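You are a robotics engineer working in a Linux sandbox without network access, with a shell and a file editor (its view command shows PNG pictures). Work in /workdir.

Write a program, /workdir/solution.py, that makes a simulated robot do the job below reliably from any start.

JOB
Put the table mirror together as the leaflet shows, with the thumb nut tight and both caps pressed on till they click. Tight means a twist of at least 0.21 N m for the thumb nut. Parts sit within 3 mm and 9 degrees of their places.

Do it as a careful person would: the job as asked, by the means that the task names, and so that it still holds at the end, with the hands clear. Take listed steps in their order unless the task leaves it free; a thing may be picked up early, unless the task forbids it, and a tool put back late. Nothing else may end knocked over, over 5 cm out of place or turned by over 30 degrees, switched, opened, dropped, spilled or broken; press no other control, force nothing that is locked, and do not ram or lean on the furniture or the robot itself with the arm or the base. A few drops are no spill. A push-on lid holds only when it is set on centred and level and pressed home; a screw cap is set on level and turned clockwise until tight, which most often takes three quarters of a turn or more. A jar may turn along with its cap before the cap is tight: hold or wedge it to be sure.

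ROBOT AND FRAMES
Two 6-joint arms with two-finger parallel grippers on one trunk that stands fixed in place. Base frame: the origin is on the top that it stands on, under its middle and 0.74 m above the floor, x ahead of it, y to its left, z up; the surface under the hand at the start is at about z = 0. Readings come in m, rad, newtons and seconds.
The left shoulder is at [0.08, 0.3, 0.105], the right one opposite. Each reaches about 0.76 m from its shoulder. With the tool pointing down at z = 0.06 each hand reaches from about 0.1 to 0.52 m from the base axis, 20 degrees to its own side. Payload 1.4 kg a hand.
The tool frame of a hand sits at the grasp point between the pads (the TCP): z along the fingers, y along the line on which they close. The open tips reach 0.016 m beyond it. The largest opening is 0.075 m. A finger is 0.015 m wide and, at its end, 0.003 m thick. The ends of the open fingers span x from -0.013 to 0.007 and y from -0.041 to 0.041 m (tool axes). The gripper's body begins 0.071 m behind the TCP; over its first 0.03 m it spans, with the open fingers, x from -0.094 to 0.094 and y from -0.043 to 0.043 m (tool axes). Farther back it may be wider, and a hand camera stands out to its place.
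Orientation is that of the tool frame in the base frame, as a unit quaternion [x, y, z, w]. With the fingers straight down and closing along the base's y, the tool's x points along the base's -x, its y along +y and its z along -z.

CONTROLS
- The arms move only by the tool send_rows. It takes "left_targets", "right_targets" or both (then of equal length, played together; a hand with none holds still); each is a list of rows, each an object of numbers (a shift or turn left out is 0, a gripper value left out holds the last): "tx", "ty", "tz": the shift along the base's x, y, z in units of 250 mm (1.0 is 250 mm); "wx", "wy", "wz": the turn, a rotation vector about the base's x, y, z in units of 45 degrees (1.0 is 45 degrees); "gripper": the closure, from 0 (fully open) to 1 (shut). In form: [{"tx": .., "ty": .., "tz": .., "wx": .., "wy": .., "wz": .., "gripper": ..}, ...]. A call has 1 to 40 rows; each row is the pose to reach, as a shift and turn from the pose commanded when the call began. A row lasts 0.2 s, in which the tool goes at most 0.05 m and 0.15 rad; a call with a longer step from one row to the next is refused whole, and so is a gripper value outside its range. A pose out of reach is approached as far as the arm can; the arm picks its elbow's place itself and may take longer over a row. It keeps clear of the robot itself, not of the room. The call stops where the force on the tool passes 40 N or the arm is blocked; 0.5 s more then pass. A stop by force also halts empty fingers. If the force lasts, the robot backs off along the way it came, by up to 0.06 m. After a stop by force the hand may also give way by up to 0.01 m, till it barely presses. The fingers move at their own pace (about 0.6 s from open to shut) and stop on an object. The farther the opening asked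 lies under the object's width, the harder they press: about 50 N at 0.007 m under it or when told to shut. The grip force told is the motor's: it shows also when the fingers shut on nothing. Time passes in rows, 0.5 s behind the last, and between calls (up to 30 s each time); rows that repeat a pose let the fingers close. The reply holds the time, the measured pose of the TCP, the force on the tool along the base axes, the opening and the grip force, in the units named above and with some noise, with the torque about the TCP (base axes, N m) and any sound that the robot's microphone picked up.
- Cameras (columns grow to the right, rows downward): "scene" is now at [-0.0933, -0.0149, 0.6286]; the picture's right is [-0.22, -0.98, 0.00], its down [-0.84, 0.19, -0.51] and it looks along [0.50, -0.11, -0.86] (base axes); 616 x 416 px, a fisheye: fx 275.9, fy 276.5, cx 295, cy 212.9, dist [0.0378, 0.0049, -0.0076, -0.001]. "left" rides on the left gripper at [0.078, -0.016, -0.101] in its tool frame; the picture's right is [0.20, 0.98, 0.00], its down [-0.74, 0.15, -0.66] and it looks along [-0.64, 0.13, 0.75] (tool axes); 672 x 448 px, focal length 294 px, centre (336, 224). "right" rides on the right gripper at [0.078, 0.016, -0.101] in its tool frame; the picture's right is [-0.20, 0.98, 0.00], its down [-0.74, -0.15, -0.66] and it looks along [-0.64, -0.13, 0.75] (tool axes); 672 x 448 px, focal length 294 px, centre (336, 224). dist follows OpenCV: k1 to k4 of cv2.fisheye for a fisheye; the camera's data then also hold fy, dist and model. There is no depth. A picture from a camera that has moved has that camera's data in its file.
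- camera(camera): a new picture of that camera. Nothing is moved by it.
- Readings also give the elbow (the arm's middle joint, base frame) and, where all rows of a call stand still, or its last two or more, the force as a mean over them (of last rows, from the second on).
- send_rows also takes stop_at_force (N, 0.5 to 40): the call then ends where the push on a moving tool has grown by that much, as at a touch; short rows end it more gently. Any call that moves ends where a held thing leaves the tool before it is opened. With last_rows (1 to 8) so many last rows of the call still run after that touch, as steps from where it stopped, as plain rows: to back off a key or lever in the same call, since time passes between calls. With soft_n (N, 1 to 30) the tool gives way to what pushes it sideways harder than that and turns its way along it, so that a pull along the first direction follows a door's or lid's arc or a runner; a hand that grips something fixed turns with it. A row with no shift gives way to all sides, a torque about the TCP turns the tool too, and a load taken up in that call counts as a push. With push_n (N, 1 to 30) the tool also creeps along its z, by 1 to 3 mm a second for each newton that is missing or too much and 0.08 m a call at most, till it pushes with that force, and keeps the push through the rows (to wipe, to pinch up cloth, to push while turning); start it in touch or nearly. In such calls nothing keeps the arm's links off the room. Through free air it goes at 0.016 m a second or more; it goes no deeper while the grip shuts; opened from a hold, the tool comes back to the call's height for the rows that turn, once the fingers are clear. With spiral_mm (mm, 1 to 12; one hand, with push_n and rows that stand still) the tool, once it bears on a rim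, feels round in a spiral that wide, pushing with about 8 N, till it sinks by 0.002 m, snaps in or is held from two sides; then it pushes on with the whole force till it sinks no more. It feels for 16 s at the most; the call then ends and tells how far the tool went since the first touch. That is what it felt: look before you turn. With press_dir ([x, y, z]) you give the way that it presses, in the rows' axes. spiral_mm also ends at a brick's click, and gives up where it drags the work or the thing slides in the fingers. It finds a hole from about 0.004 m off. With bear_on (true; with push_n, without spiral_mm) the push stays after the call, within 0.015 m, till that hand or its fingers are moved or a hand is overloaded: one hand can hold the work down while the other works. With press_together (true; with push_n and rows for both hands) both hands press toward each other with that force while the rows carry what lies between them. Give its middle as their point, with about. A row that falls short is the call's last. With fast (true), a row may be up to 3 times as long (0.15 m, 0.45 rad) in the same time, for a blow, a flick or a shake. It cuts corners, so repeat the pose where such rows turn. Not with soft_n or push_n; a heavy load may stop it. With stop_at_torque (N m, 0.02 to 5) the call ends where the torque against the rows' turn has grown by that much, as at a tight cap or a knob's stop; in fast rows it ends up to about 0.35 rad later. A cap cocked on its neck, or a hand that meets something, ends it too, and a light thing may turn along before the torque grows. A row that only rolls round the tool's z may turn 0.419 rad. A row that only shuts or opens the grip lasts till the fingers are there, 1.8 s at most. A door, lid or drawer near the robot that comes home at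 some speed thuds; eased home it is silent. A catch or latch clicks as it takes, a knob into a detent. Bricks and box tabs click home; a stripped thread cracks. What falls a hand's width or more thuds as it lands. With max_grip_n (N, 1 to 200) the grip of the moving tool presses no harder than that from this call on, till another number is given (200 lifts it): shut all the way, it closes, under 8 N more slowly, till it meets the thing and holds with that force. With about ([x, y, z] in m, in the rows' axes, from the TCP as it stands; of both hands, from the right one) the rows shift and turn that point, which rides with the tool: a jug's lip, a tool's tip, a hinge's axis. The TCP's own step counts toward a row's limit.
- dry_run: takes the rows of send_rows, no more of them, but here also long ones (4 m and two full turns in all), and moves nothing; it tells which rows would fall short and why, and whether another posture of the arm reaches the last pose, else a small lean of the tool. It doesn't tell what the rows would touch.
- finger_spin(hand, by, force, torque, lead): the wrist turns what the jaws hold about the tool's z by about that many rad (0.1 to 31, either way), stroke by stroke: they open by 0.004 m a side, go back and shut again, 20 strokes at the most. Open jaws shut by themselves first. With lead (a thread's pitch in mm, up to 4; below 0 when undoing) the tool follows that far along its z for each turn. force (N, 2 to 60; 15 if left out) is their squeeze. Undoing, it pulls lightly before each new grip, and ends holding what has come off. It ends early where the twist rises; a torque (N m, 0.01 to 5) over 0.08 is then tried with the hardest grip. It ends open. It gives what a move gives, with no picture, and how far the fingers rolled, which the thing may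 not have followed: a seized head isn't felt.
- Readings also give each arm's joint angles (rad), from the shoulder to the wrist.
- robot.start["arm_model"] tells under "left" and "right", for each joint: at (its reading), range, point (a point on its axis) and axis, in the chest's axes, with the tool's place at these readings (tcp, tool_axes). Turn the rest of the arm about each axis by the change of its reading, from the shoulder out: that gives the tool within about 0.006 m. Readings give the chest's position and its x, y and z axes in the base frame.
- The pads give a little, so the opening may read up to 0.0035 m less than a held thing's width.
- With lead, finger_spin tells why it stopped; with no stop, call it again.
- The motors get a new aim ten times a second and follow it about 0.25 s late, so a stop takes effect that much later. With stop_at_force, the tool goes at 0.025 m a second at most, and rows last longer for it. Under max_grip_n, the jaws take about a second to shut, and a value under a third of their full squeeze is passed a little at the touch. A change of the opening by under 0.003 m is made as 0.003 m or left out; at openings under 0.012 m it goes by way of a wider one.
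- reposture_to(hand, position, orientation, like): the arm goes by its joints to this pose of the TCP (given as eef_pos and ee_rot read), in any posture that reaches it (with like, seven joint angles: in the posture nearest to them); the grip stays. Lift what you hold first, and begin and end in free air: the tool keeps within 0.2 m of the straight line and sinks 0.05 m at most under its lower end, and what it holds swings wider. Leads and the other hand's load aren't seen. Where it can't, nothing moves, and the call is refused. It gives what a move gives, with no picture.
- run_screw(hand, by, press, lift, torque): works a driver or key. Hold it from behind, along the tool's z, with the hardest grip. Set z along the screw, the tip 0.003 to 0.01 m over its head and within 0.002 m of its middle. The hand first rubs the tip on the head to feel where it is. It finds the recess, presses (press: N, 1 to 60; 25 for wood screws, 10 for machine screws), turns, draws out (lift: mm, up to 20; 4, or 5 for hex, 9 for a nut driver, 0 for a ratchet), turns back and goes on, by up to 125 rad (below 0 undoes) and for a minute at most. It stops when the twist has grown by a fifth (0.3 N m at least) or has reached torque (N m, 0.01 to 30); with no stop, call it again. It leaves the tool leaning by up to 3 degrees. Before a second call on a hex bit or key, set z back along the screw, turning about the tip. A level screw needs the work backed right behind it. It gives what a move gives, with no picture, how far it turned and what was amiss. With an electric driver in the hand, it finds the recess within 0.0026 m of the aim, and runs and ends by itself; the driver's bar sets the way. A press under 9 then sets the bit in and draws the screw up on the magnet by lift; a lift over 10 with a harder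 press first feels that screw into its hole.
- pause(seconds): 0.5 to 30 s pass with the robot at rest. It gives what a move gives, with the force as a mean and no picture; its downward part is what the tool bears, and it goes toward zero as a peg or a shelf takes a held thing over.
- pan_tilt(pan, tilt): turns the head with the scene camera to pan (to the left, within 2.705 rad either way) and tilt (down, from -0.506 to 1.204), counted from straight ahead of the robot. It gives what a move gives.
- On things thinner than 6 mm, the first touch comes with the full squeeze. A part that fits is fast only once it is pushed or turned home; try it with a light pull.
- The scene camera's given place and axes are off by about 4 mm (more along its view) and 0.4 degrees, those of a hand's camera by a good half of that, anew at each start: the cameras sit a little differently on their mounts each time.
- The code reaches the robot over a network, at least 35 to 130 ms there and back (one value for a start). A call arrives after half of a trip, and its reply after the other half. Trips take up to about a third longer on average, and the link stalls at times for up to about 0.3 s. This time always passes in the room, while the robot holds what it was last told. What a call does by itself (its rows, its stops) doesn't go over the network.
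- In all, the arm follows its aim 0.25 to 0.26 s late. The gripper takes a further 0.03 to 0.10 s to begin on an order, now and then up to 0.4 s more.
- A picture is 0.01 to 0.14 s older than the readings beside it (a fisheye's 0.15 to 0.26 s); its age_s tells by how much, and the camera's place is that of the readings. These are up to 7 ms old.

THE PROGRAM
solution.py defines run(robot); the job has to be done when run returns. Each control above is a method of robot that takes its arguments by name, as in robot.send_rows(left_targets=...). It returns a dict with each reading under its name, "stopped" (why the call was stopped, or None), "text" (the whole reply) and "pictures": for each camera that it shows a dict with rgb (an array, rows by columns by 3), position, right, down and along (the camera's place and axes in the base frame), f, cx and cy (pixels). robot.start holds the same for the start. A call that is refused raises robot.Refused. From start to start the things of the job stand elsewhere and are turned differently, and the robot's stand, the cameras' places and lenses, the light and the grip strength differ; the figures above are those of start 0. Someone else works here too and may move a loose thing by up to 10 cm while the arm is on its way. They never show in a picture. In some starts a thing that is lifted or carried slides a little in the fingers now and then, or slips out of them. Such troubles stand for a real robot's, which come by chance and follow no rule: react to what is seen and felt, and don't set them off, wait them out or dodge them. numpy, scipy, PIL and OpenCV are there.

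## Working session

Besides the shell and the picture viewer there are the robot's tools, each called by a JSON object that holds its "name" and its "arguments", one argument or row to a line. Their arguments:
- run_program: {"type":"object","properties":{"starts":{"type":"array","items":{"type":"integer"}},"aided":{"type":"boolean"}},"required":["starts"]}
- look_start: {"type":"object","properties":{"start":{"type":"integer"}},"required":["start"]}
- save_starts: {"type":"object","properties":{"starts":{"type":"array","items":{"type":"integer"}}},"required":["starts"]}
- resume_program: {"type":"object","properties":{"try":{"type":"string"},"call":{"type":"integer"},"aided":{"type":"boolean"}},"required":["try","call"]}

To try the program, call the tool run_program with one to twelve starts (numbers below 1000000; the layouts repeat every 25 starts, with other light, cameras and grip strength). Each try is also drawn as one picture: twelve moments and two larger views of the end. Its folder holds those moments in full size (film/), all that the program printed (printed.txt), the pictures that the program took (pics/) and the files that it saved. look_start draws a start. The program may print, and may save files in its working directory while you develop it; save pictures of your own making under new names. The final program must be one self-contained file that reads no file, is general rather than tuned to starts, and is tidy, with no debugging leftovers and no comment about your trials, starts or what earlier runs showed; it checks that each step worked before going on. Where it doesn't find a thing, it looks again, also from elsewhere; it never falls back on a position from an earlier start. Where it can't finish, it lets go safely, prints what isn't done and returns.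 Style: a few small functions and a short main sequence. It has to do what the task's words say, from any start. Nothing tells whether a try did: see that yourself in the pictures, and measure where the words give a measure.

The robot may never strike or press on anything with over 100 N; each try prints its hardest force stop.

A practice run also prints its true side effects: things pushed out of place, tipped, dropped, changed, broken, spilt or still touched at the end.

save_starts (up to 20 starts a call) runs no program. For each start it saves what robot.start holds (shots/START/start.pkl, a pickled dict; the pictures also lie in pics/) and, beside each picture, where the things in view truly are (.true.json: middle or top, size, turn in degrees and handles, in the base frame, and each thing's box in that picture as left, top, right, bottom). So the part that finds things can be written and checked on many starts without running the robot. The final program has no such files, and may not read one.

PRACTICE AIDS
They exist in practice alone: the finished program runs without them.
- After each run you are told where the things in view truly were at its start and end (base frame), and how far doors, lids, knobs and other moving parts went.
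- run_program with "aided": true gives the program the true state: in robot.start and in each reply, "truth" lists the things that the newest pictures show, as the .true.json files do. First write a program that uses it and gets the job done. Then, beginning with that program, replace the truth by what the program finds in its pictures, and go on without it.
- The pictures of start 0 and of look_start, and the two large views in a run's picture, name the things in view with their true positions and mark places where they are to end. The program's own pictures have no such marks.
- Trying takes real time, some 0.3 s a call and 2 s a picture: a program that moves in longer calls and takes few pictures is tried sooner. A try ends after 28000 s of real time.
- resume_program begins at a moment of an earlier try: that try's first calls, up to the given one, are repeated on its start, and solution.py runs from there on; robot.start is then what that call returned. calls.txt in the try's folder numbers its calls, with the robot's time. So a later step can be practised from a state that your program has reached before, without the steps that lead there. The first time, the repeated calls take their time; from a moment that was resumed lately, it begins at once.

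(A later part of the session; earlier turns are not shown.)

```bash
cd /workdir && ls && wc -l src/* dev.py && cat build.py ed.py && cat src/a_frames.py src/b_shapes.py
```

```text
ba0.pkl
ba0.py
build.py
cal0.pkl
cal0.py
cal1.py
core.py
dev.py
dump.py
ed.py
exp.py
exp1.py
exp2.py
exp3.py
exp4.py
exp5.py
exp6.py
kin.py
layouts.json
layouts.py
lib0.py
masks.pkl
movs.py
old
ov.py
ovs.py
pics
runs
sheet.py
shots
solution.py
src
src_v1
src_v2
start0
t_det.py
t_far.py
t_far2.py
t_fit.py
t_kp.py
t_nut.py
t_palm.py
t_park.py
t_site.py
t_tour.py
t_x.py
vis0.py
x_search.py
   90 src/a_frames.py
  214 src/b_shapes.py
   80 src/c_arm.py
   87 src/d_belief.py
  216 src/e_vision.py
   74 src/f_hand.py
  256 src/g_world.py
  270 src/h_plan.py
  156 src/i_search.py
  305 src/j_skills.py
   72 src/k_main.py
   99 dev.py
 1919 total
import sys,glob
src=''.join(open(f).read() for f in sorted(glob.glob('/workdir/src/[a-z]_*.py')))
open('/workdir/core.py','w').write(src.rstrip()+'\n')
if len(sys.argv)>1:
    extra='' if sys.argv[1]=='final' else '\n\n'+''.join(open('/workdir/'+f).read()+'\n' for f in sys.argv[1:])
    open('/workdir/solution.py','w').write(src.rstrip()+'\n'+extra)
def sub(f,a,b,n=1):
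    f='/workdir/src/'+f if '/' not in f else f
    s=open(f).read(); assert s.count(a)==n,(f,a,s.count(a)); open(f,'w').write(s.replace(a,b))
"""Puts the table mirror together as its leaflet shows.

The parts are found by colour and then measured by fitting their edges to the pictures. One Kalman
filter holds the parts' poses together with the errors of the arms and cameras, so that a held part
can be steered onto its seat. Lengths are in metres, except where a shape or table says millimetres.
"""
import collections
import functools
import itertools
import re

import cv2
import numpy as np
from scipy.sparse.csgraph import dijkstra
from scipy.spatial import ConvexHull
from scipy.spatial.distance import cdist
from scipy.spatial.transform import Rotation

MM, DEG = 1e-3, np.pi / 180
X, Y, Z = np.eye(3)
SIDES = ("left", "right")
inv, norm = np.linalg.inv, np.linalg.norm


class Trouble(Exception):
    """A step did not work out."""


# ---------------------------------------------------------------- frames

def frame(shift=(0, 0, 0), turn=(0, 0, 0)):
    """4 x 4 pose(s) from shift(s) and rotation vector(s)."""
    shift, turn = np.broadcast_arrays(np.asarray(shift, float), np.asarray(turn, float))
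    pose = np.zeros(shift.shape[:-1] + (4, 4))
    pose[..., :3, :3] = Rotation.from_rotvec(turn.reshape(-1, 3).copy()).as_matrix().reshape(shift.shape + (3,))
    pose[..., :3, 3], pose[..., 3, 3] = shift, 1
    return pose


def spin(angle, axis=Z):
    return frame(turn=np.multiply.outer(angle, axis))


def from_axes(origin, axes):
    return frame(origin, Rotation.from_matrix(np.transpose(axes)).as_rotvec())


def camera_pose(picture):
    return from_axes(picture["position"], [picture["right"], picture["down"], picture["along"]])


def unframe(pose):
    """Shift and rotation vector of a pose, as six numbers."""
    return np.r_[pose[:3, 3], Rotation.from_matrix(pose[:3, :3]).as_rotvec()]


def carry(pose, points):
    """Points moved by a pose, or by each of a stack of poses."""
    return points @ np.swapaxes(pose[..., :3, :3], -1, -2) + pose[..., None, :3, 3]


def level(pose):
    """The room's axes at a pose's origin, as seen from that pose."""
    return inv(pose) @ frame(pose[:3, 3])


def line(start, end, pace):
    """Poses from just after the start to the end, at most this far apart."""
    step = unframe(inv(start) @ end)
    shares = np.linspace(0, 1, 2 + int(max(norm(step[:3]) / pace, norm(step[3:]) / 0.13)))[1:, None]
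    return start @ frame(shares * step[:3], shares * step[3:])


def adjoint(pose):
    """Turns a small motion given in the pose's own frame into one in the outer frame."""
    turn = pose[:3, :3]
    return np.block([[turn, np.cross(pose[:3, 3], turn.T).T], [np.zeros((3, 3)), turn]])


def covariance(sigma, along):
    """The covariance of a small motion whose standard deviations refer to the axes of a pose."""
    effect = adjoint(along) * sigma
    return effect @ effect.T


def spread(shift_mm, turn_deg):
    """Six standard deviations from one or three for the shift and one or three for the turn."""
    return np.r_[np.ones(3) * shift_mm * MM, np.ones(3) * turn_deg * DEG]


# ---------------------------------------------------------------- shapes (millimetres)

def square(a, b, z, x=0, y=0):
    return np.array([[x + a, y + b, z], [x - a, y + b, z], [x - a, y - b, z], [x + a, y - b, z]], float)


def ring(a, z, corners=12, b=None):
    angle = np.arange(corners) * 2 * np.pi / corners
    return np.c_[a * np.cos(angle), (b or a) * np.sin(angle), np.full(corners, z)]


def skin(corners, spacing):
    """Points about this far apart all over the convex hull of the corners."""
    points = []
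    for a, b, c in corners[ConvexHull(corners).simplices]:
        steps = np.linspace(0, 1, int(max(norm(b - a), norm(c - a), norm(c - b)) / spacing) + 2)
        s, t = np.meshgrid(steps, steps)
        points.append((a + s[..., None] * (b - a) + t[..., None] * (c - a))[s + t < 1.001])
    points = np.vstack([corners] + points)
    return points[np.unique(np.round(points / spacing), axis=0, return_index=True)[1]]


class Shape:
    """Edges to look for in pictures, and convex solids that hide things and stand in the way."""

    def __init__(self, colour=None, symmetry=2):
        self.colour, self.symmetry = colour, symmetry
        self.edges, self.faces = np.zeros((0, 2, 3)), np.zeros((0, 2, 3))
        self.painted = np.zeros(0, bool)
        self.solids, self.points, self.paint = [], np.zeros((0, 3)), np.zeros((0, 3))

    def hull(self):
        corners = self.paint[ConvexHull(self.paint.round(4), qhull_options="QJ").vertices]
        return corners[::len(corners) // 60 + 1]

    @property
    def radius(self):
        return norm(self.paint[:, :2], axis=1).max()

    @property
    def grain(self):
        """How finely the thing's place is searched."""
        return max(4 * MM, self.radius / 12)

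    def lines(self, starts, ends, faces=0, painted=True):
        """Edges; one with the normals of two faces shows only where it is the outline."""
        edges = np.stack([starts, ends], 1) * MM
        self.edges = np.r_[self.edges, edges]
        self.faces = np.r_[self.faces, np.zeros_like(edges) + faces]
        self.painted = np.r_[self.painted, [painted] * len(edges)]
        return self

    def loop(self, corners, faces=0, painted=True):
        return self.lines(corners, np.roll(corners, -1, 0), faces, painted)

    def solid(self, corners, painted=True):
        corners = np.reshape(corners, (-1, 3)) * MM
        planes = np.unique(ConvexHull(corners).equations.round(6), axis=0)
        self.solids.append((planes, corners))
        points = skin(corners, 3 * MM)
        self.points = np.r_[self.points, points]
        self.paint = np.r_[self.paint, points] if painted else self.paint
        return self

    def loft(self, loops, rounded=False, rims=None, solid=True, painted=True):
        """A body through a stack of loops; of a rounded one, only the listed rims are sharp."""
        loops = np.array(loops, float)
        sides = np.cross(np.roll(loops[:-1], -1, 1) - loops[:-1], loops[1:] - loops[:-1])
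        lid = np.cross(loops[0], np.roll(loops[0], -1, 0)).sum(0) + 0 * sides[:1]
        normals = np.r_[-lid, sides, lid]
        for k, loop in enumerate(loops):
            self.loop(loop, 0 if rims is None or k in rims else np.stack(normals[k:k + 2], 1), painted)
            if k:
                self.lines(loops[k - 1], loop, np.stack([np.roll(normals[k], 1, 0), normals[k]], 1) * rounded, painted)
        return self.solid(loops, painted) if solid else self

    def box(self, a, b, bottom, top, x=0, y=0, painted=True):
        return self.loft([square(a, b, bottom, x, y), square(a, b, top, x, y)], painted=painted)


def foot_shape():
    profile = (0.985, 0), (1, 7.2), (0.985, 9.2), (0.6, 13.8), (0.1, 15.7)
    shape = Shape("orange").loft([ring(71.3 * k, z, 48, 55 * k) for k, z in profile], True, [0])
    shape.loft([ring(5, 15.7, 16), ring(5, 64.5, 16)], True, painted=False)
    shape.box(3.6, 3.6, 64.5, 74.5, painted=False)
    return shape.loft([ring(2.9, 74.5), ring(2.9, 86), ring(1.9, 87)], True, [], painted=False)


def crossbar_shape():
    shape = Shape("orange").box(68.5, 11.5, 0, 9.5).loop(square(3.8, 3.8, 9.5))
    for x in (-80, 80):
        shape.box(11.5, 11.5, 0, 31.5, x).loop(square(8.6, 8.6, 31.5, x))
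    return shape


def fork(shape, x, length, width, bottom, floor, top):
    """Adds an upright with a bevelled slot along x."""
    prong = np.array([(width, bottom), (width, top), (4.8, top), (3.3, top - 1.5), (3.3, floor)])
    ends = x - length, x + length
    shape.loft([np.c_[np.full(10, end), np.r_[prong, prong[::-1] * [-1, 1]]] for end in ends], solid=False)
    for sign in (-1, 1):
        shape.solid([np.c_[np.full(5, end), prong * [sign, 1]] for end in ends])
    return shape.solid([square(length, width, z, x) for z in (bottom, floor)])


def mirror_shape():
    def circle(radius, y):
        return ring(radius, y, 48)[:, [0, 2, 1]]
    shape = Shape("orange")
    shape.loft([circle(66.3, -6.3), circle(67.3, -5.3), circle(67.3, 5.3), circle(66.3, 6.3)], True, [])
    shape.paint = shape.paint[norm(shape.paint[:, ::2], axis=1) > 61 * MM]
    tab = np.array([(3, 4), (2, 5), (-2, 5), (-3, 4), (-3, -4), (-2, -5), (2, -5), (3, -4)])
    for sign in (-1, 1):
        shape.loop(circle(60, 6.3 * sign)).loft([np.c_[np.full(8, x * sign), tab] for x in (71, 87)], painted=False)
        shape.solid([ring(6, x * sign)[:, ::-1] for x in (66, 70)], painted=False)
    return shape


def holder_shape():
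    shape = Shape("wood").box(60, 22, 0, 7)
    for x in (-33, 33):
        shape.box(13.5, 13.5, 7, 25.5, x)
    return shape


def rack_shape():
    shape = Shape("wood").box(100, 22, 0, 7)
    for x in (-80, 80):
        fork(shape, x, 6, 8.7, 7, 75, 86)
    return shape


def leaflet_shape():
    front = np.array([[210.4, -96.3, 4.9], [210.4, 54.3, 265.2], [-210.4, 54.3, 265.2], [-210.4, -96.3, 4.9]])
    shape = Shape("paper", 1).loop(front).solid(np.r_[front, square(210.4, 96, 0)])
    shape.paint = shape.paint[shape.paint @ [0, -0.866, 0.5] > 83 * MM]
    return shape


SHAPES = {
    "foot": foot_shape(),
    "column": Shape("cream", 12).loft([ring(13.2, 0), ring(13.2, 50)], True).loop(ring(5.5, 50)),
    "crossbar": crossbar_shape(),
    "nut": Shape("grey", 12).loft([ring(15, 3), ring(15, 15)], True).loop(ring(3, 15))
    .loft([ring(8, 0), ring(8, 3)], True, painted=False),
    "post": fork(Shape("cream"), 0, 8, 8, 0, 80, 102),
    "mirror": mirror_shape(),
    "cap": Shape("orange", 4).loft([square(11.4, 11.4, 0), square(11.4, 11.4, 13.5), square(8.35, 8.35, 18)])
    .loop(square(8.5, 8.5, 0)),
    "holder": holder_shape(),
    "rack": rack_shape(),
    "leaflet": leaflet_shape(),
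}

# Sections of a finger from its tip to its root: z, x of its two edges, thickness.
FINGER = np.array([(14.7, -3, 6.7, 2.2), (8, -11.4, 7, 3.3), (-10, -24.4, 7, 6.5), (-22, -33, 7, 10.9),
                   (-50, -64, 7, 22.6), (-71, -94, 10, 27), (-88, -94, 10, 27)])
FINGER_LOOPS = np.array([[(a, 0, z), (b, 0, z), (b, t, z), (a, t, z)] for z, a, b, t in FINGER])
OPEN = 74.9 * MM


def finger_shape():
    """One finger with its pad in the plane y = 0."""
    shape = Shape()
    for k in range(len(FINGER) - 1):
        shape.solid(FINGER_LOOPS[k:k + 2])
    return shape


def open_hand_shape():
    """The outline of the open fingers, which tells where the hand's camera truly sits."""
    shape = Shape()
    for line in ([(7, 22.6, -50), (7, 10.9, -22), (7, 6.5, -10), (7, 3.1, 9)],
                 [(6.7, 2.2, 14), (6.7, 0.2, 14)], [(4, 0, 14.7), (-3, 0, 14.7)],
                 [(-11.4, 0, 8), (-24.4, 0, -10), (-38.5, 0, -30)]):
        for sign in (-1, 1):
            corners = (np.array(line) + Y * OPEN / MM / 2) * [1, sign, 1]
            shape.lines(corners[:-1], corners[1:])
    return shape


SHAPES.update(finger=finger_shape(), hand=open_hand_shape(),
              palm=Shape().box(52, 43, -101, -69, -42),
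              stand=Shape().box(37, 105, 0, 12, 57, 297).box(37, 105, 0, 12, 57, -297)
              .solid([ring(58, 0), ring(58, 35), ring(45, 70)]))


def kind(name):
    return name.split()[0]


def shape_of(name):
    return SHAPES[kind(name)]


def turns(name):
    """The turns about its upright axis that leave a thing looking the same."""
    return spin(np.arange(shape_of(name).symmetry) * 2 * np.pi / shape_of(name).symmetry)


def resting(name, tip=0, yaw=0):
    """Pose of a thing that touches the table round the origin, tipped by so many degrees toward a direction."""
    turn = spin(tip * DEG, spin(yaw * DEG)[:3, 1])
    points = carry(turn, shape_of(name).points)
    return frame(-np.r_[(points.min(0) + points.max(0))[:2] / 2, points[:, 2].min()]) @ turn


def turned_like(pose, model, name):
    """The pose, turned as nearly like the model as the thing's symmetry allows."""
    poses = pose @ turns(name)
    return poses[np.argmax(poses[:, :3, 0] @ model[:3, 0])]
```

```bash
cd /workdir && cat src/c_arm.py src/d_belief.py src/f_hand.py
```

```text
# ---------------------------------------------------------------- arm

class Linkage:
    """Forward and inverse kinematics of one arm, for single postures or stacks of them."""

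    SQUARE = np.array([0, 0, 1, 1, 1, 0]) * np.pi / 2  # upper arm upright, tool straight down

    def __init__(self, start, side):
        model = start["arm_model"][side]
        self.used = [j for j, axis in enumerate(model["axis"]) if any(axis)]
        self.zero, self.limits, pivots, axes = (
            np.array(model[key], float)[self.used] for key in ("at", "range", "point", "axis"))
        self.pivots, self.axes = pivots + start["chest position"], axes / norm(axes, axis=1)[:, None]
        self.start_tool = from_axes(np.add(model["tcp"], start["chest position"]), model["tool_axes"])
        links = self.links(self.SQUARE)
        self.pivots = carry(links, self.pivots[:, None])[:, 0]
        self.pivots[:, 1] = self.pivots[0, 1]
        self.pivots[4:] = self.pivots[5, 0], self.pivots[0, 1], self.pivots[4, 2]
        self.axes = np.round(links[:, :3, :3] @ self.axes[..., None])[..., 0]
        self.tool = frame((links[5] @ self.start_tool)[:3, 3], np.pi * Y)
        self.zero, self.drag = self.SQUARE, np.ones(6)
        self.limits[2, 0] = 0.35  # a little short of the stretched elbow

    def links(self, q):
        """How each link has moved from where it is in the square posture."""
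        links = frame(turn=self.axes * (q - self.zero)[..., None])
        links[..., :3, 3] = self.pivots - (links[..., :3, :3] @ self.pivots[..., None])[..., 0]
        for j in range(1, 6):
            links[..., j, :, :] = links[..., j - 1, :, :] @ links[..., j, :, :]
        return links

    def forward(self, q):
        return self.links(q)[..., 5, :, :] @ self.tool

    def inverse(self, tool):
        """Joint angles for tool pose(s); beyond reach they lie outside the joints' ranges."""
        moved = tool @ inv(self.tool)
        wrist = carry(moved, self.pivots[5:])[..., 0, :] - self.pivots[0]
        heading = np.arctan2(wrist[..., 1], wrist[..., 0])
        m = spin(-heading) @ moved
        pitch = np.arctan2(m[..., 0, 2], m[..., 2, 2])
        in_plane = (self.pivots - self.pivots[0]) @ [1j, 0, 1]
        upper, fore, drop = np.diff(in_plane[1:5])
        span = wrist[..., 2] + 1j * norm(wrist[..., :2], axis=-1) - drop * np.exp(1j * pitch) - in_plane[1]
        cosine = (abs(span) ** 2 - abs(upper) ** 2 - abs(fore) ** 2) / (2 * abs(upper * fore))
        elbow = np.arccos(np.clip(cosine, -1, 1)) - np.angle(fore / upper)
        shoulder = np.angle(span / (upper + fore * np.exp(1j * elbow)))
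        angles = np.stack([heading, shoulder, elbow, pitch - shoulder - elbow,
                           np.arcsin(np.clip(-m[..., 1, 2], -1, 1)), np.arctan2(m[..., 1, 0], m[..., 1, 1])], -1)
        return self.zero + angles * self.axes.sum(1)

    def leeway(self, q):
        return np.minimum(q - self.limits[:, 0], self.limits[:, 1] - q).min(-1)

    def jacobian(self, q):
        """Motion of the tool, in its own frame, for a turn of each joint."""
        links = inv(self.forward(q)) @ self.links(q)
        axes = (links[:, :3, :3] @ self.axes[..., None])[..., 0]
        return np.c_[np.cross(carry(links, self.pivots[:, None])[:, 0], axes), axes].T

    def gravity(self, q):
        """Torque of the arm's own weight about each joint."""
        links, p = self.links(q), self.pivots
        centres = np.array([p[0], (p[1] + p[2]) / 2, (p[2] + p[3]) / 2, p[3], p[4], p[5] - [0.009, 0, 0.076]])
        weights = 9.81 * np.array([0, 1.5, 1, 0.45, 0.4, 0.7])[:, None]
        centres, pivots = (carry(links, x[:, None])[..., 0, :] for x in (centres, p))
        arms = np.flip(np.cumsum(np.flip(weights * centres, -2), -2), -2) - np.cumsum(weights[::-1], 0)[::-1] * pivots
        return ((links[..., :3, :3] @ self.axes[..., None])[..., 0] * np.cross(arms, -Z)).sum(-1)

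    def give(self, q, force):
        """How far beyond a posture the joints must aim for the pads to push down with this force."""
        push = self.forward(q)[2, :3] * -force
        return self.jacobian(q).T @ np.r_[push, np.cross(Z * 8 * MM, push)] / [80, 80, 80, 10, 10, 10]

    def friction(self, q):
        """How far each joint trails its aim."""
        load = np.array([0, 2, 1.5, 8, 0, 0]) * abs(self.gravity(q))
        return self.drag * (np.array([5, 5, 6, 9, 10, 10]) + load) * 1e-3


# ---------------------------------------------------------------- what is where

class Belief:
    """Kalman filter over a tree of frames and the joints' error terms, six numbers each."""

    def __init__(self):
        self.value, self.parent, self.rows, self.arms = {}, {}, {}, {}
        self.cov = np.zeros((0, 0))

    def define(self, name, value, sigma, parent=None):
        """Enters a frame or term anew, with nothing known of it but this."""
        if name not in self.rows:
            self.rows[name] = slice(len(self.cov), len(self.cov) + 6)
            self.cov = np.pad(self.cov, (0, 6))
        self.value[name], self.parent[name] = value, parent
        self.cov[self.rows[name]] = self.cov[:, self.rows[name]] = 0
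        self.loosen(name, sigma)

    def loosen(self, name, sigma, along=np.eye(4)):
        """Allows for an unseen motion of a frame, about and along the axes of a pose within it."""
        self.cov[self.rows[name], self.rows[name]] += covariance(sigma, along)

    def fade(self, name, kept, sigma, home=np.eye(4)):
        """Lets a frame drift toward a new random pose within its play."""
        self.value[name] = home @ frame(*np.split(unframe(inv(home) @ self.value[name]) * kept, 2))
        self.cov[self.rows[name]] *= kept
        self.cov[:, self.rows[name]] *= kept
        self.loosen(name, sigma * np.sqrt(1 - kept ** 2))

    def locate(self, name):
        """Pose of a frame in the room, and how it depends on the filter's state."""
        if name is None:
            return np.eye(4), np.zeros((6, len(self.cov)))
        pose, jacobian = self.locate(self.parent[name])
        if name in self.arms:
            arm = self.arms[name]
            q = arm.q + arm.bend(arm.q)
            tool = arm.forward(q)
            pose, jacobian, joints = pose @ tool, adjoint(inv(tool)) @ jacobian, arm.jacobian(q)
            for term, factor in arm.terms(arm.q):
                jacobian[:, self.rows[term]] += joints * factor
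        jacobian = adjoint(inv(self.value[name])) @ jacobian
        jacobian[:, self.rows[name]] += np.eye(6)
        return pose @ self.value[name], jacobian

    def pose(self, name):
        return self.locate(name)[0]

    def relate(self, origin, name):
        """Pose of one frame as seen from another, and how it depends on the state."""
        (a, by_a), (b, by_b) = self.locate(origin), self.locate(name)
        return inv(a) @ b, by_b - adjoint(inv(b) @ a) @ by_a

    def doubt(self, origin, name):
        jacobian = self.relate(origin, name)[1]
        return jacobian @ self.cov @ jacobian.T + 1e-12 * np.eye(6)

    def settle(self, origin, name, pose, information):
        """Takes in a measurement, given the most likely relative pose that follows from it."""
        gain = self.cov @ self.relate(origin, name)[1].T
        doubt = self.doubt(origin, name)
        for _ in range(3):
            change = gain @ np.linalg.solve(doubt, unframe(inv(self.relate(origin, name)[0]) @ pose))
            for key, rows in self.rows.items():
                value, step = self.value[key], change[rows]
                self.value[key] = value + step if value.ndim == 1 else value @ frame(step[:3], step[3:])
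        self.cov -= gain @ np.linalg.solve(np.eye(6) + information @ doubt, information) @ gain.T
        self.cov = (self.cov + self.cov.T) / 2

    def insist(self, origin, name, pose, sigma, along=np.eye(4)):
        """Takes in that one frame has this pose as seen from another."""
        now, doubt, noise = self.relate(origin, name)[0], self.doubt(origin, name), covariance(sigma, along)
        step = doubt @ np.linalg.solve(doubt + noise, unframe(inv(now) @ pose))
        self.settle(origin, name, now @ frame(step[:3], step[3:]), inv(noise))

    def lineage(self, name):
        """A frame and all those that it rides on."""
        return [] if name is None else [name] + self.lineage(self.parent[name])

    def attach(self, name, parent):
        """From now on the frame rides with another parent."""
        pose, jacobian = self.relate(parent, name)
        change = np.eye(len(self.cov))
        change[self.rows[name]] = jacobian
        self.value[name], self.parent[name], self.cov = pose, parent, change @ self.cov @ change.T


def between(stops, count):
    """Evenly spaced points from each stop to the next."""
    return np.vstack([np.linspace(a, b, count) for a, b in zip(stops, stops[1:])])


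# Balls (middle and radius) that cover the gripper behind its fingers, and the mast of the head.
PALM = np.array([(x, y, -85, 17) for x in (-80, -55, -30, -5) for y in (-27, -9, 9, 27)]
                + [(-44, 0, -115, 36), (-44, 0, -145, 36), (15, 0, -112, 20), (45, 0, -116, 20)]) * MM
MAST = np.linspace((0, 0, 0, 0.035), (-0.08, 0, 0.4, 0.03), 12)
FINGER_POINTS = np.vstack([between(np.r_[loop, loop[:1]], 2 + int(np.ptp(loop[:, 0]) / 12))
                           for loop in between(FINGER_LOOPS, 3).reshape(-1, 4, 3)[1::2]]) * MM
PLAY = spread(0.4, 0.08)
REACH = np.array([0.4, 0.4, 0.35, 0.25, 0.2, 0.12])  # about how far a turn of each joint moves the hand


def closure(opening):
    return float(np.clip(1 - opening / OPEN, 0, 1))


class Arm(Linkage):
    """One arm with its gripper. q are its readings; angles are what the joints truly have."""

    def __init__(self, start, side, belief):
        super().__init__(start, side)
        self.side, self.belief, self.held = side, belief, None
        self.q, self.opening = self.inverse(self.start_tool), start[side + "_grip_width"]
        self.heading, self.slack, self.pressed = np.zeros(6), np.zeros(6), np.zeros(6)
        picture = start["pictures"][side]
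        self.mount = inv(self.start_tool) @ camera_pose(picture)
        belief.arms[side] = self
        belief.define(side + " base", frame(), spread(0, 0))
        belief.loosen(side + " base", spread(3, [0.7, 1.2, 0.7]), frame(self.pivots[0]))
        belief.define(side + " offset", np.zeros(6), np.full(6, 0.025))
        belief.define(side + " sag", np.array([0, 0.9, 2, 4, 6, 1]) * 1e-3, np.array([0.1, 1, 1, 3, 3, 1]) * 1e-3)
        belief.define(side + " slack", -np.array([2.5, 0.8, 0.5, 0.5, 1, 1]) * 1e-3, np.r_[1.5, [0.7] * 5] * 1e-3)
        belief.define(side, frame(), PLAY, side + " base")
        belief.define(side + " camera", self.mount, spread(2, 0.3), side)
        belief.define("hand " + side, frame(), spread(0.15, 0.1), side)

    def terms(self, q):
        return (self.side + " offset", 1), (self.side + " sag", self.gravity(q)), (self.side + " slack", self.slack)

    def bend(self, q):
        """True joint angles less the readings."""
        return sum(self.belief.value[term] * factor for term, factor in self.terms(q))

    def angles(self):
        return self.q + self.bend(self.q)

    def tool_at(self, angles):
        return self.belief.value[self.side + " base"] @ self.forward(angles) @ self.belief.value[self.side]

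    def solve(self, tool):
        return self.inverse(inv(self.belief.value[self.side + " base"]) @ tool @ inv(self.belief.value[self.side]))

    def room_to_move(self, angles):
        return self.leeway(angles - self.bend(self.q))

    def moved(self, q):
        """Takes in new readings."""
        change, self.q = q - self.q, q
        self.slack = np.clip(self.slack + change / np.maximum(-self.belief.value[self.side + " slack"], 1e-3), -1, 1)
        self.belief.fade(self.side, np.exp(-min(norm(change), 0.01) * 8 - norm(change) * 3), PLAY)

    def balls(self, angles):
        """Middles and radii of balls over base and upper arm (8), forearm (8), wrist, palm and camera."""
        links, share = self.links(angles), np.eye(6)
        limbs = np.r_[share[:1], between(share[1:4], 7), share[4:5]] @ carry(links, self.pivots[:, None])[..., 0, :]
        motor = carry(links[..., 3, :, :], self.pivots[4:5] + 0.07 * X)
        hand = np.r_[PALM, np.c_[carry(self.mount, square(9, 9, -12) * MM), [14 * MM] * 4]]
        middles = np.concatenate([limbs, motor, carry(self.tool_at(angles), hand[:, :3])], -2)
        return middles, np.r_[[0.05] * 8, [0.042] * 8, 0.035, hand[:, 3]]
```

```bash
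cd /workdir && cat src/e_vision.py
```

```text
# ---------------------------------------------------------------- pictures

# Warmth is log(red / blue) less that of the table: none of a class, full from, full up to, none again.
WARMTH = {"orange": (0.4, 0.8, 9, 10), "wood": (0.3, 0.6, 1.1, 1.5), "cream": (0.06, 0.2, 0.5, 0.7),
          "paper": (0.19, 0.28, 1.5, 2), "grey": (0.02, 0.1, 0.3, 0.45), "metal": (-0.2, -0.1, 0.25, 0.4),
          "table": (-0.25, -0.15, 0.08, 0.18)}
COMPASS = ring(1, 0)[:, :2]
BALL = np.vstack([ring(np.cos(angle), np.sin(angle)) for angle in np.linspace(-1.2, 1.2, 5)])
# Of the points on a thing's rim: the share that lies on an edge, and their count. Evidence counts all its edges.
Fit = collections.namedtuple("Fit", "pose information share count evidence")


def blocked(solids, pose, points, margin):
    """Which of the camera's sight lines to these points pass through one of the solids."""
    back = inv(pose)
    eye, points, hit = back[:3, 3], carry(back, points), np.zeros(len(points), bool)
    rays = (points - eye) / norm(points - eye, axis=1)[:, None]
    for planes, corners in solids:
        middle = corners.mean(0)
        near = ~hit & (norm(np.cross(rays, middle - eye), axis=1) < norm(corners - middle, axis=1).max() + 2 * MM)
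        if near.any():
            a = planes[:, :3] @ eye + planes[:, 3] - margin
            b = points[near] @ planes[:, :3].T + planes[:, 3] - margin
            crossing = a / np.where(a == b, 1e-12, a - b)
            enter = np.where((a > 0) & (b <= 0), crossing, 0).max(1)
            leave = np.where((a <= 0) & (b > 0), crossing, 1).min(1)
            hit[near] = (enter < leave) & ~((a > 0) & (b > 0)).any(1)
    return hit


def read(image, pixels):
    """The image's values at these places."""
    flat = pixels.reshape(-1, 2).astype(np.float32)
    grid = np.pad(flat, ((0, 1024 - len(flat) % 1024), (0, 0))).reshape(-1, 1024, 2)
    values = cv2.remap(image, grid, None, cv2.INTER_LINEAR, borderMode=cv2.BORDER_REPLICATE)
    return values.reshape((-1,) + image.shape[2:])[:len(flat)].reshape(pixels.shape[:-1] + image.shape[2:])


class View:
    """One picture. Points and poses are given in its camera's frame."""

    def __init__(self, camera, picture):
        self.camera, self.dist = camera, picture.get("dist")
        self.rgb = picture["rgb"].astype(np.float32)
        self.focal = np.array([picture["f"], picture.get("fy", picture["f"])])
        self.centre = np.array([picture["cx"], picture["cy"]]) - 0.5
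        self.smooth = cv2.GaussianBlur(self.rgb, (0, 0), 0.7)
        self.warmth = np.log((self.smooth[..., 0] + 4) / (self.smooth[..., 2] + 4))
        self.things, self.balls, self.slopes, self.colours = {}, np.zeros((0, 4)), {}, {}

    def project(self, points):
        radius = norm(points[..., :2], axis=-1, keepdims=True) + 1e-9
        angle = np.minimum(np.arctan2(radius, points[..., 2:]), 1.45)
        bent = np.tan(angle) if self.dist is None else angle * np.polyval([*self.dist[::-1], 1], angle ** 2)
        return points[..., :2] / radius * bent * self.focal + self.centre

    def inside(self, pixels):
        return ((pixels > 3) & (pixels < np.array(self.rgb.shape[1::-1]) - 4)).all(-1)

    def likeness(self, colour):
        if colour not in self.colours:
            self.colours[colour] = np.interp(self.warmth, WARMTH[colour], [0, 1, 1, 0]).astype(np.float32)
        return self.colours[colour]

    def slope(self, pixels, normals, blur):
        """Strength of the colour change across and along edges with these normals."""
        if blur not in self.slopes:
            image = cv2.GaussianBlur(self.rgb, (0, 0), blur)
            self.slopes[blur] = [cv2.Sobel(image, cv2.CV_32F, k, 1 - k) / 8 for k in (1, 0)]
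        gx, gy = (read(image, pixels) for image in self.slopes[blur])
        nx, ny = normals[..., :1], normals[..., 1:]
        return norm(gx * nx + gy * ny, axis=-1), norm(gx * ny - gy * nx, axis=-1)

    def visible(self, points, name=None, pose=None):
        """Which points show, with the named thing at this pose and all else where it is believed."""
        shows = self.inside(self.project(points)) & (points[:, 2] > 0.03)
        length = norm(points, axis=1)[:, None]
        along = np.clip(points / length @ self.balls[:, :3].T, 0, length)
        shows &= (norm(self.balls[:, :3], axis=1) ** 2 - along * (2 * points / length @ self.balls[:, :3].T - along)
                  > self.balls[:, 3] ** 2).all(1)
        for other, place in self.things.items():
            if other != name and shows.any():
                shows[shows] = ~blocked(shape_of(other).solids, place, points[shows], 0.3 * MM)
        if name is not None and shows.any():
            shows[shows] = ~blocked(shape_of(name).solids, pose, points[shows], -0.2 * MM)
        return shows

    def presence(self, name):
        """How much of what should show of a thing has its colour; 1 if hardly any of it should show."""
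        shape = shape_of(name)
        points = carry(self.things[name], shape.paint[::len(shape.paint) // 300 + 1])
        points = points[self.visible(points, name, self.things[name])]
        return read(self.likeness(shape.colour), self.project(points)).mean() if len(points) > 15 else 1

    def cover(self):
        """Where the robot and the known things fill the picture."""
        cover = np.pad(np.zeros_like(self.warmth)[1:-1, 1:-1], 1, constant_values=1)
        hulls = [carry(pose, corners) for name, pose in self.things.items() for _, corners in shape_of(name).solids]
        hulls = [(hull[::len(hull) // 12 + 1, None] + hull).reshape(-1, 3) / 2 if len(hull) < 20 else hull for hull in hulls]
        for points in hulls + [ball[:3] + ball[3] * BALL for ball in self.balls]:
            if points[:, 2].max() > 0.02:
                cv2.fillConvexPoly(cover, cv2.convexHull(np.int32(self.project(points[points[:, 2] > 0.02]).round())), 1)
        return cover

    def rater(self, name):
        """Gives a function that tells how much the picture looks like a thing at a pose, shifted in many ways."""
        shape, cover = shape_of(name), self.cover()
        like = self.likeness({"grey": "metal"}.get(shape.colour, shape.colour))
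        inner = like * (1 - cover) + 0.3 * cover
        outer = np.maximum(self.likeness("table"), 0.8 * (1 - like))
        paint = shape.paint[np.random.default_rng(0).integers(len(shape.paint), size=60)]

        def rate(pose, shifts):
            rating, live = np.zeros(len(shifts)), np.arange(len(shifts))
            for count in (3, 10, 60):
                pixels = self.project(shifts[live, None] + carry(pose, paint[:count]))
                filled = read(inner, pixels).mean(1)
                live, pixels, filled = (values[filled > 0.4] for values in (live, pixels, filled))
            colour = np.median(read(self.smooth, pixels), axis=1)[:, None, None]
            pixels = self.project(shifts[live, None] + carry(pose, shape.hull))
            gap = np.maximum(2.5, shape.grain * self.focal[0] / norm(shifts[live] + pose[:3, 3], axis=1))
            rim = np.take_along_axis(pixels, np.argmax(pixels @ COMPASS.T, 1)[..., None], 1) + COMPASS * gap[:, None, None]
            sides = np.roll(rim, -1, 1) - rim
            rim, length = rim[:, :, None] + sides[:, :, None] * [[0.15], [0.5], [0.85]], norm(sides, axis=-1)
            contrast = np.clip(abs(np.log((colour + 8) / (read(self.smooth, rim) + 8))).max(-1) / 0.12, 0, 1)
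            apart = np.where(read(cover, rim) > 0.5, 0.6, read(outer, rim) * contrast).mean(-1)
            rating[live] = filled * ((apart * length).sum(1) / length.sum(1)) ** 2
            return rating

        return rate

    def outline(self, name, pose):
        """Points on a thing's visible edges, their normals in the picture, and which are its painted rim."""
        shape = shape_of(name)
        facing = np.einsum("eij,ej->ei", shape.faces, inv(pose)[:3, 3] - shape.edges[:, 0])
        ends = self.project(carry(pose, shape.edges))
        length = np.minimum(norm(ends[:, 1] - ends[:, 0], axis=1), 400) * (facing.prod(1) <= 0)
        total = np.cumsum(length)
        marks = np.arange(0.5, total[-1], max(1.5, total[-1] / 1000))
        edge = np.searchsorted(total, marks)
        run = shape.edges[edge, 1] - shape.edges[edge, 0]
        points = shape.edges[edge, 1] - run * ((total[edge] - marks) / length[edge])[:, None]
        shows = np.flatnonzero(self.visible(carry(pose, points), name, pose))
        shows = shows[::len(shows) // 300 + 1]
        edge, run, points = edge[shows], run[shows], points[shows]
        seen = carry(pose, points)
        aside = np.cross(seen, run @ pose[:3, :3].T)
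        aside *= (norm(seen, axis=1) / norm(aside, axis=1) / self.focal[0])[:, None]
        left, right = (blocked(shape.solids, pose, 3 * (seen + k * aside), 0) for k in (-1, 1))
        ahead = self.project(carry(pose, points + 1e-3 * run)) - self.project(seen)
        normals = ahead[:, ::-1] * [1, -1] / norm(ahead, axis=1)[:, None]
        outward = np.sum(normals * (self.project(seen + aside) - self.project(seen)), 1) * (0.5 - right)
        return points, normals * np.where(outward < 0, -1, 1)[:, None], ~(left & right) & shape.painted[edge]

    def motion(self, points, pose):
        """Pixels of a thing's points, and how they move with a small motion of the thing."""
        pixels = self.project(carry(pose, points))
        nudged = self.project(carry(pose @ frame(np.eye(6, 3) * 1e-6, np.eye(6, 3, -3) * 1e-6), points))
        return pixels, np.moveaxis(nudged - pixels, 0, -1) * 1e6

    def align(self, name, pose, doubt, points, normals, rim):
        """A rough pose by trying many within the doubt; also how many pixels it may still be off."""
        few = slice(None, None, len(points) // 80 + 1)
        (pixels, motion), normals, rim = self.motion(points[few], pose), normals[few], rim[few]
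        root, colour = np.linalg.cholesky(doubt), shape_of(name).colour
        reach = np.median(norm(motion @ root, axis=(1, 2)))
        draws, best = np.random.default_rng(0).normal(size=(900, 6)) * 1.3, np.zeros(6)
        draws[0], share = 0, 1
        while reach * share > 1.5:
            blur = min(4, round(reach * share / 6 + 0.8))
            tries = best + share * draws
            moved = pixels + np.moveaxis(motion @ root @ tries.T, -1, 0)
            across, along = self.slope(moved, normals, blur)
            score = np.clip((across - along) * blur / 8, 0, 1)
            if colour:
                like = self.likeness(colour)
                score += rim * (read(like, moved - normals * (blur + 1)) - read(like, moved + normals * (blur + 1)) / 2)
            best, share = tries[np.argmax(score.mean(1) - 0.004 * (tries ** 2).sum(1))], share * 0.4
        return pose @ frame(*np.split(root @ best, 2)), min(2 + reach / 2, 5)

    def nearest_edges(self, pixels, normals, reach):
        """Offsets to the likeliest edges along the normals, and how clear these are."""
        steps = np.arange(-reach - 0.5, reach + 0.51, 0.5)
        across, along = self.slope(pixels[:, None] + steps[:, None] * normals[:, None], normals[:, None], 0.6)
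        across = cv2.GaussianBlur(across, (3, 1), 0, borderType=cv2.BORDER_REPLICATE)
        before, here, after = across[:, :-2], across[:, 1:-1], across[:, 2:]
        peak = (here > before) & (here >= after) & (here > 2.5) & (along[:, 1:-1] < 0.6 * here)
        best = np.arange(len(pixels)), np.argmax(peak * np.sqrt(here) * np.exp(-1.4 * (steps[1:-1] / reach) ** 2), 1)
        finer = 0.25 * (before - after) / np.minimum(before - 2 * here + after, -1e-6)
        return steps[1:-1][best[1]] + finer[best] * peak[best], (peak * np.minimum(here / 8, 1))[best]

    def fit(self, name, believed, doubt, start):
        """Fits a thing's edges to the picture, or gives None if hardly any of them should show."""
        drawn, (points, normals, rim) = start, self.outline(name, start)
        if rim.sum() < 12:
            return None
        pose, first = self.align(name, start, doubt, points, normals, rim)
        for reach in (first, first, 3, 2.5, 2, 2)[2 * (first < 3):]:
            if abs(self.project(carry(pose, points)) - self.project(carry(drawn, points))).max() > 1.5:
                drawn, (points, normals, rim) = pose, self.outline(name, pose)
            if rim.sum() < 12:
                return None
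            pixels, motion = self.motion(points, pose)
            offset, clear = self.nearest_edges(pixels, normals, reach)
            sigma = np.hypot(0.3, 0.15 * MM * self.focal[0] / norm(carry(pose, points.mean(0)[None])))
            weight = clear / (1 + (offset / (0.25 * reach)) ** 2) / sigma ** 2 / (1 + len(points) / 20)
            rows = np.c_[np.einsum("ni,nij->nj", normals, motion), rim, offset]
            sums = rows.T @ (rows * weight[:, None])
            sums -= np.outer(sums[6], sums[6]) / (sums[6, 6] + 0.25 ** -2)  # blur may swell or shrink the rim
            information, stiffness = sums[:6, :6], inv(doubt)
            step = np.linalg.solve(information + stiffness, sums[:6, 7] - stiffness @ unframe(inv(believed) @ pose))
            pose = pose @ frame(step[:3], step[3:])
        found = (clear > 0) * np.clip(2 - 1.6 * abs(offset - rows[:, :6] @ step), 0, 1)
        return Fit(pose, information, found[rim].mean(), rim.sum(), np.sum(found - 0.4))
```

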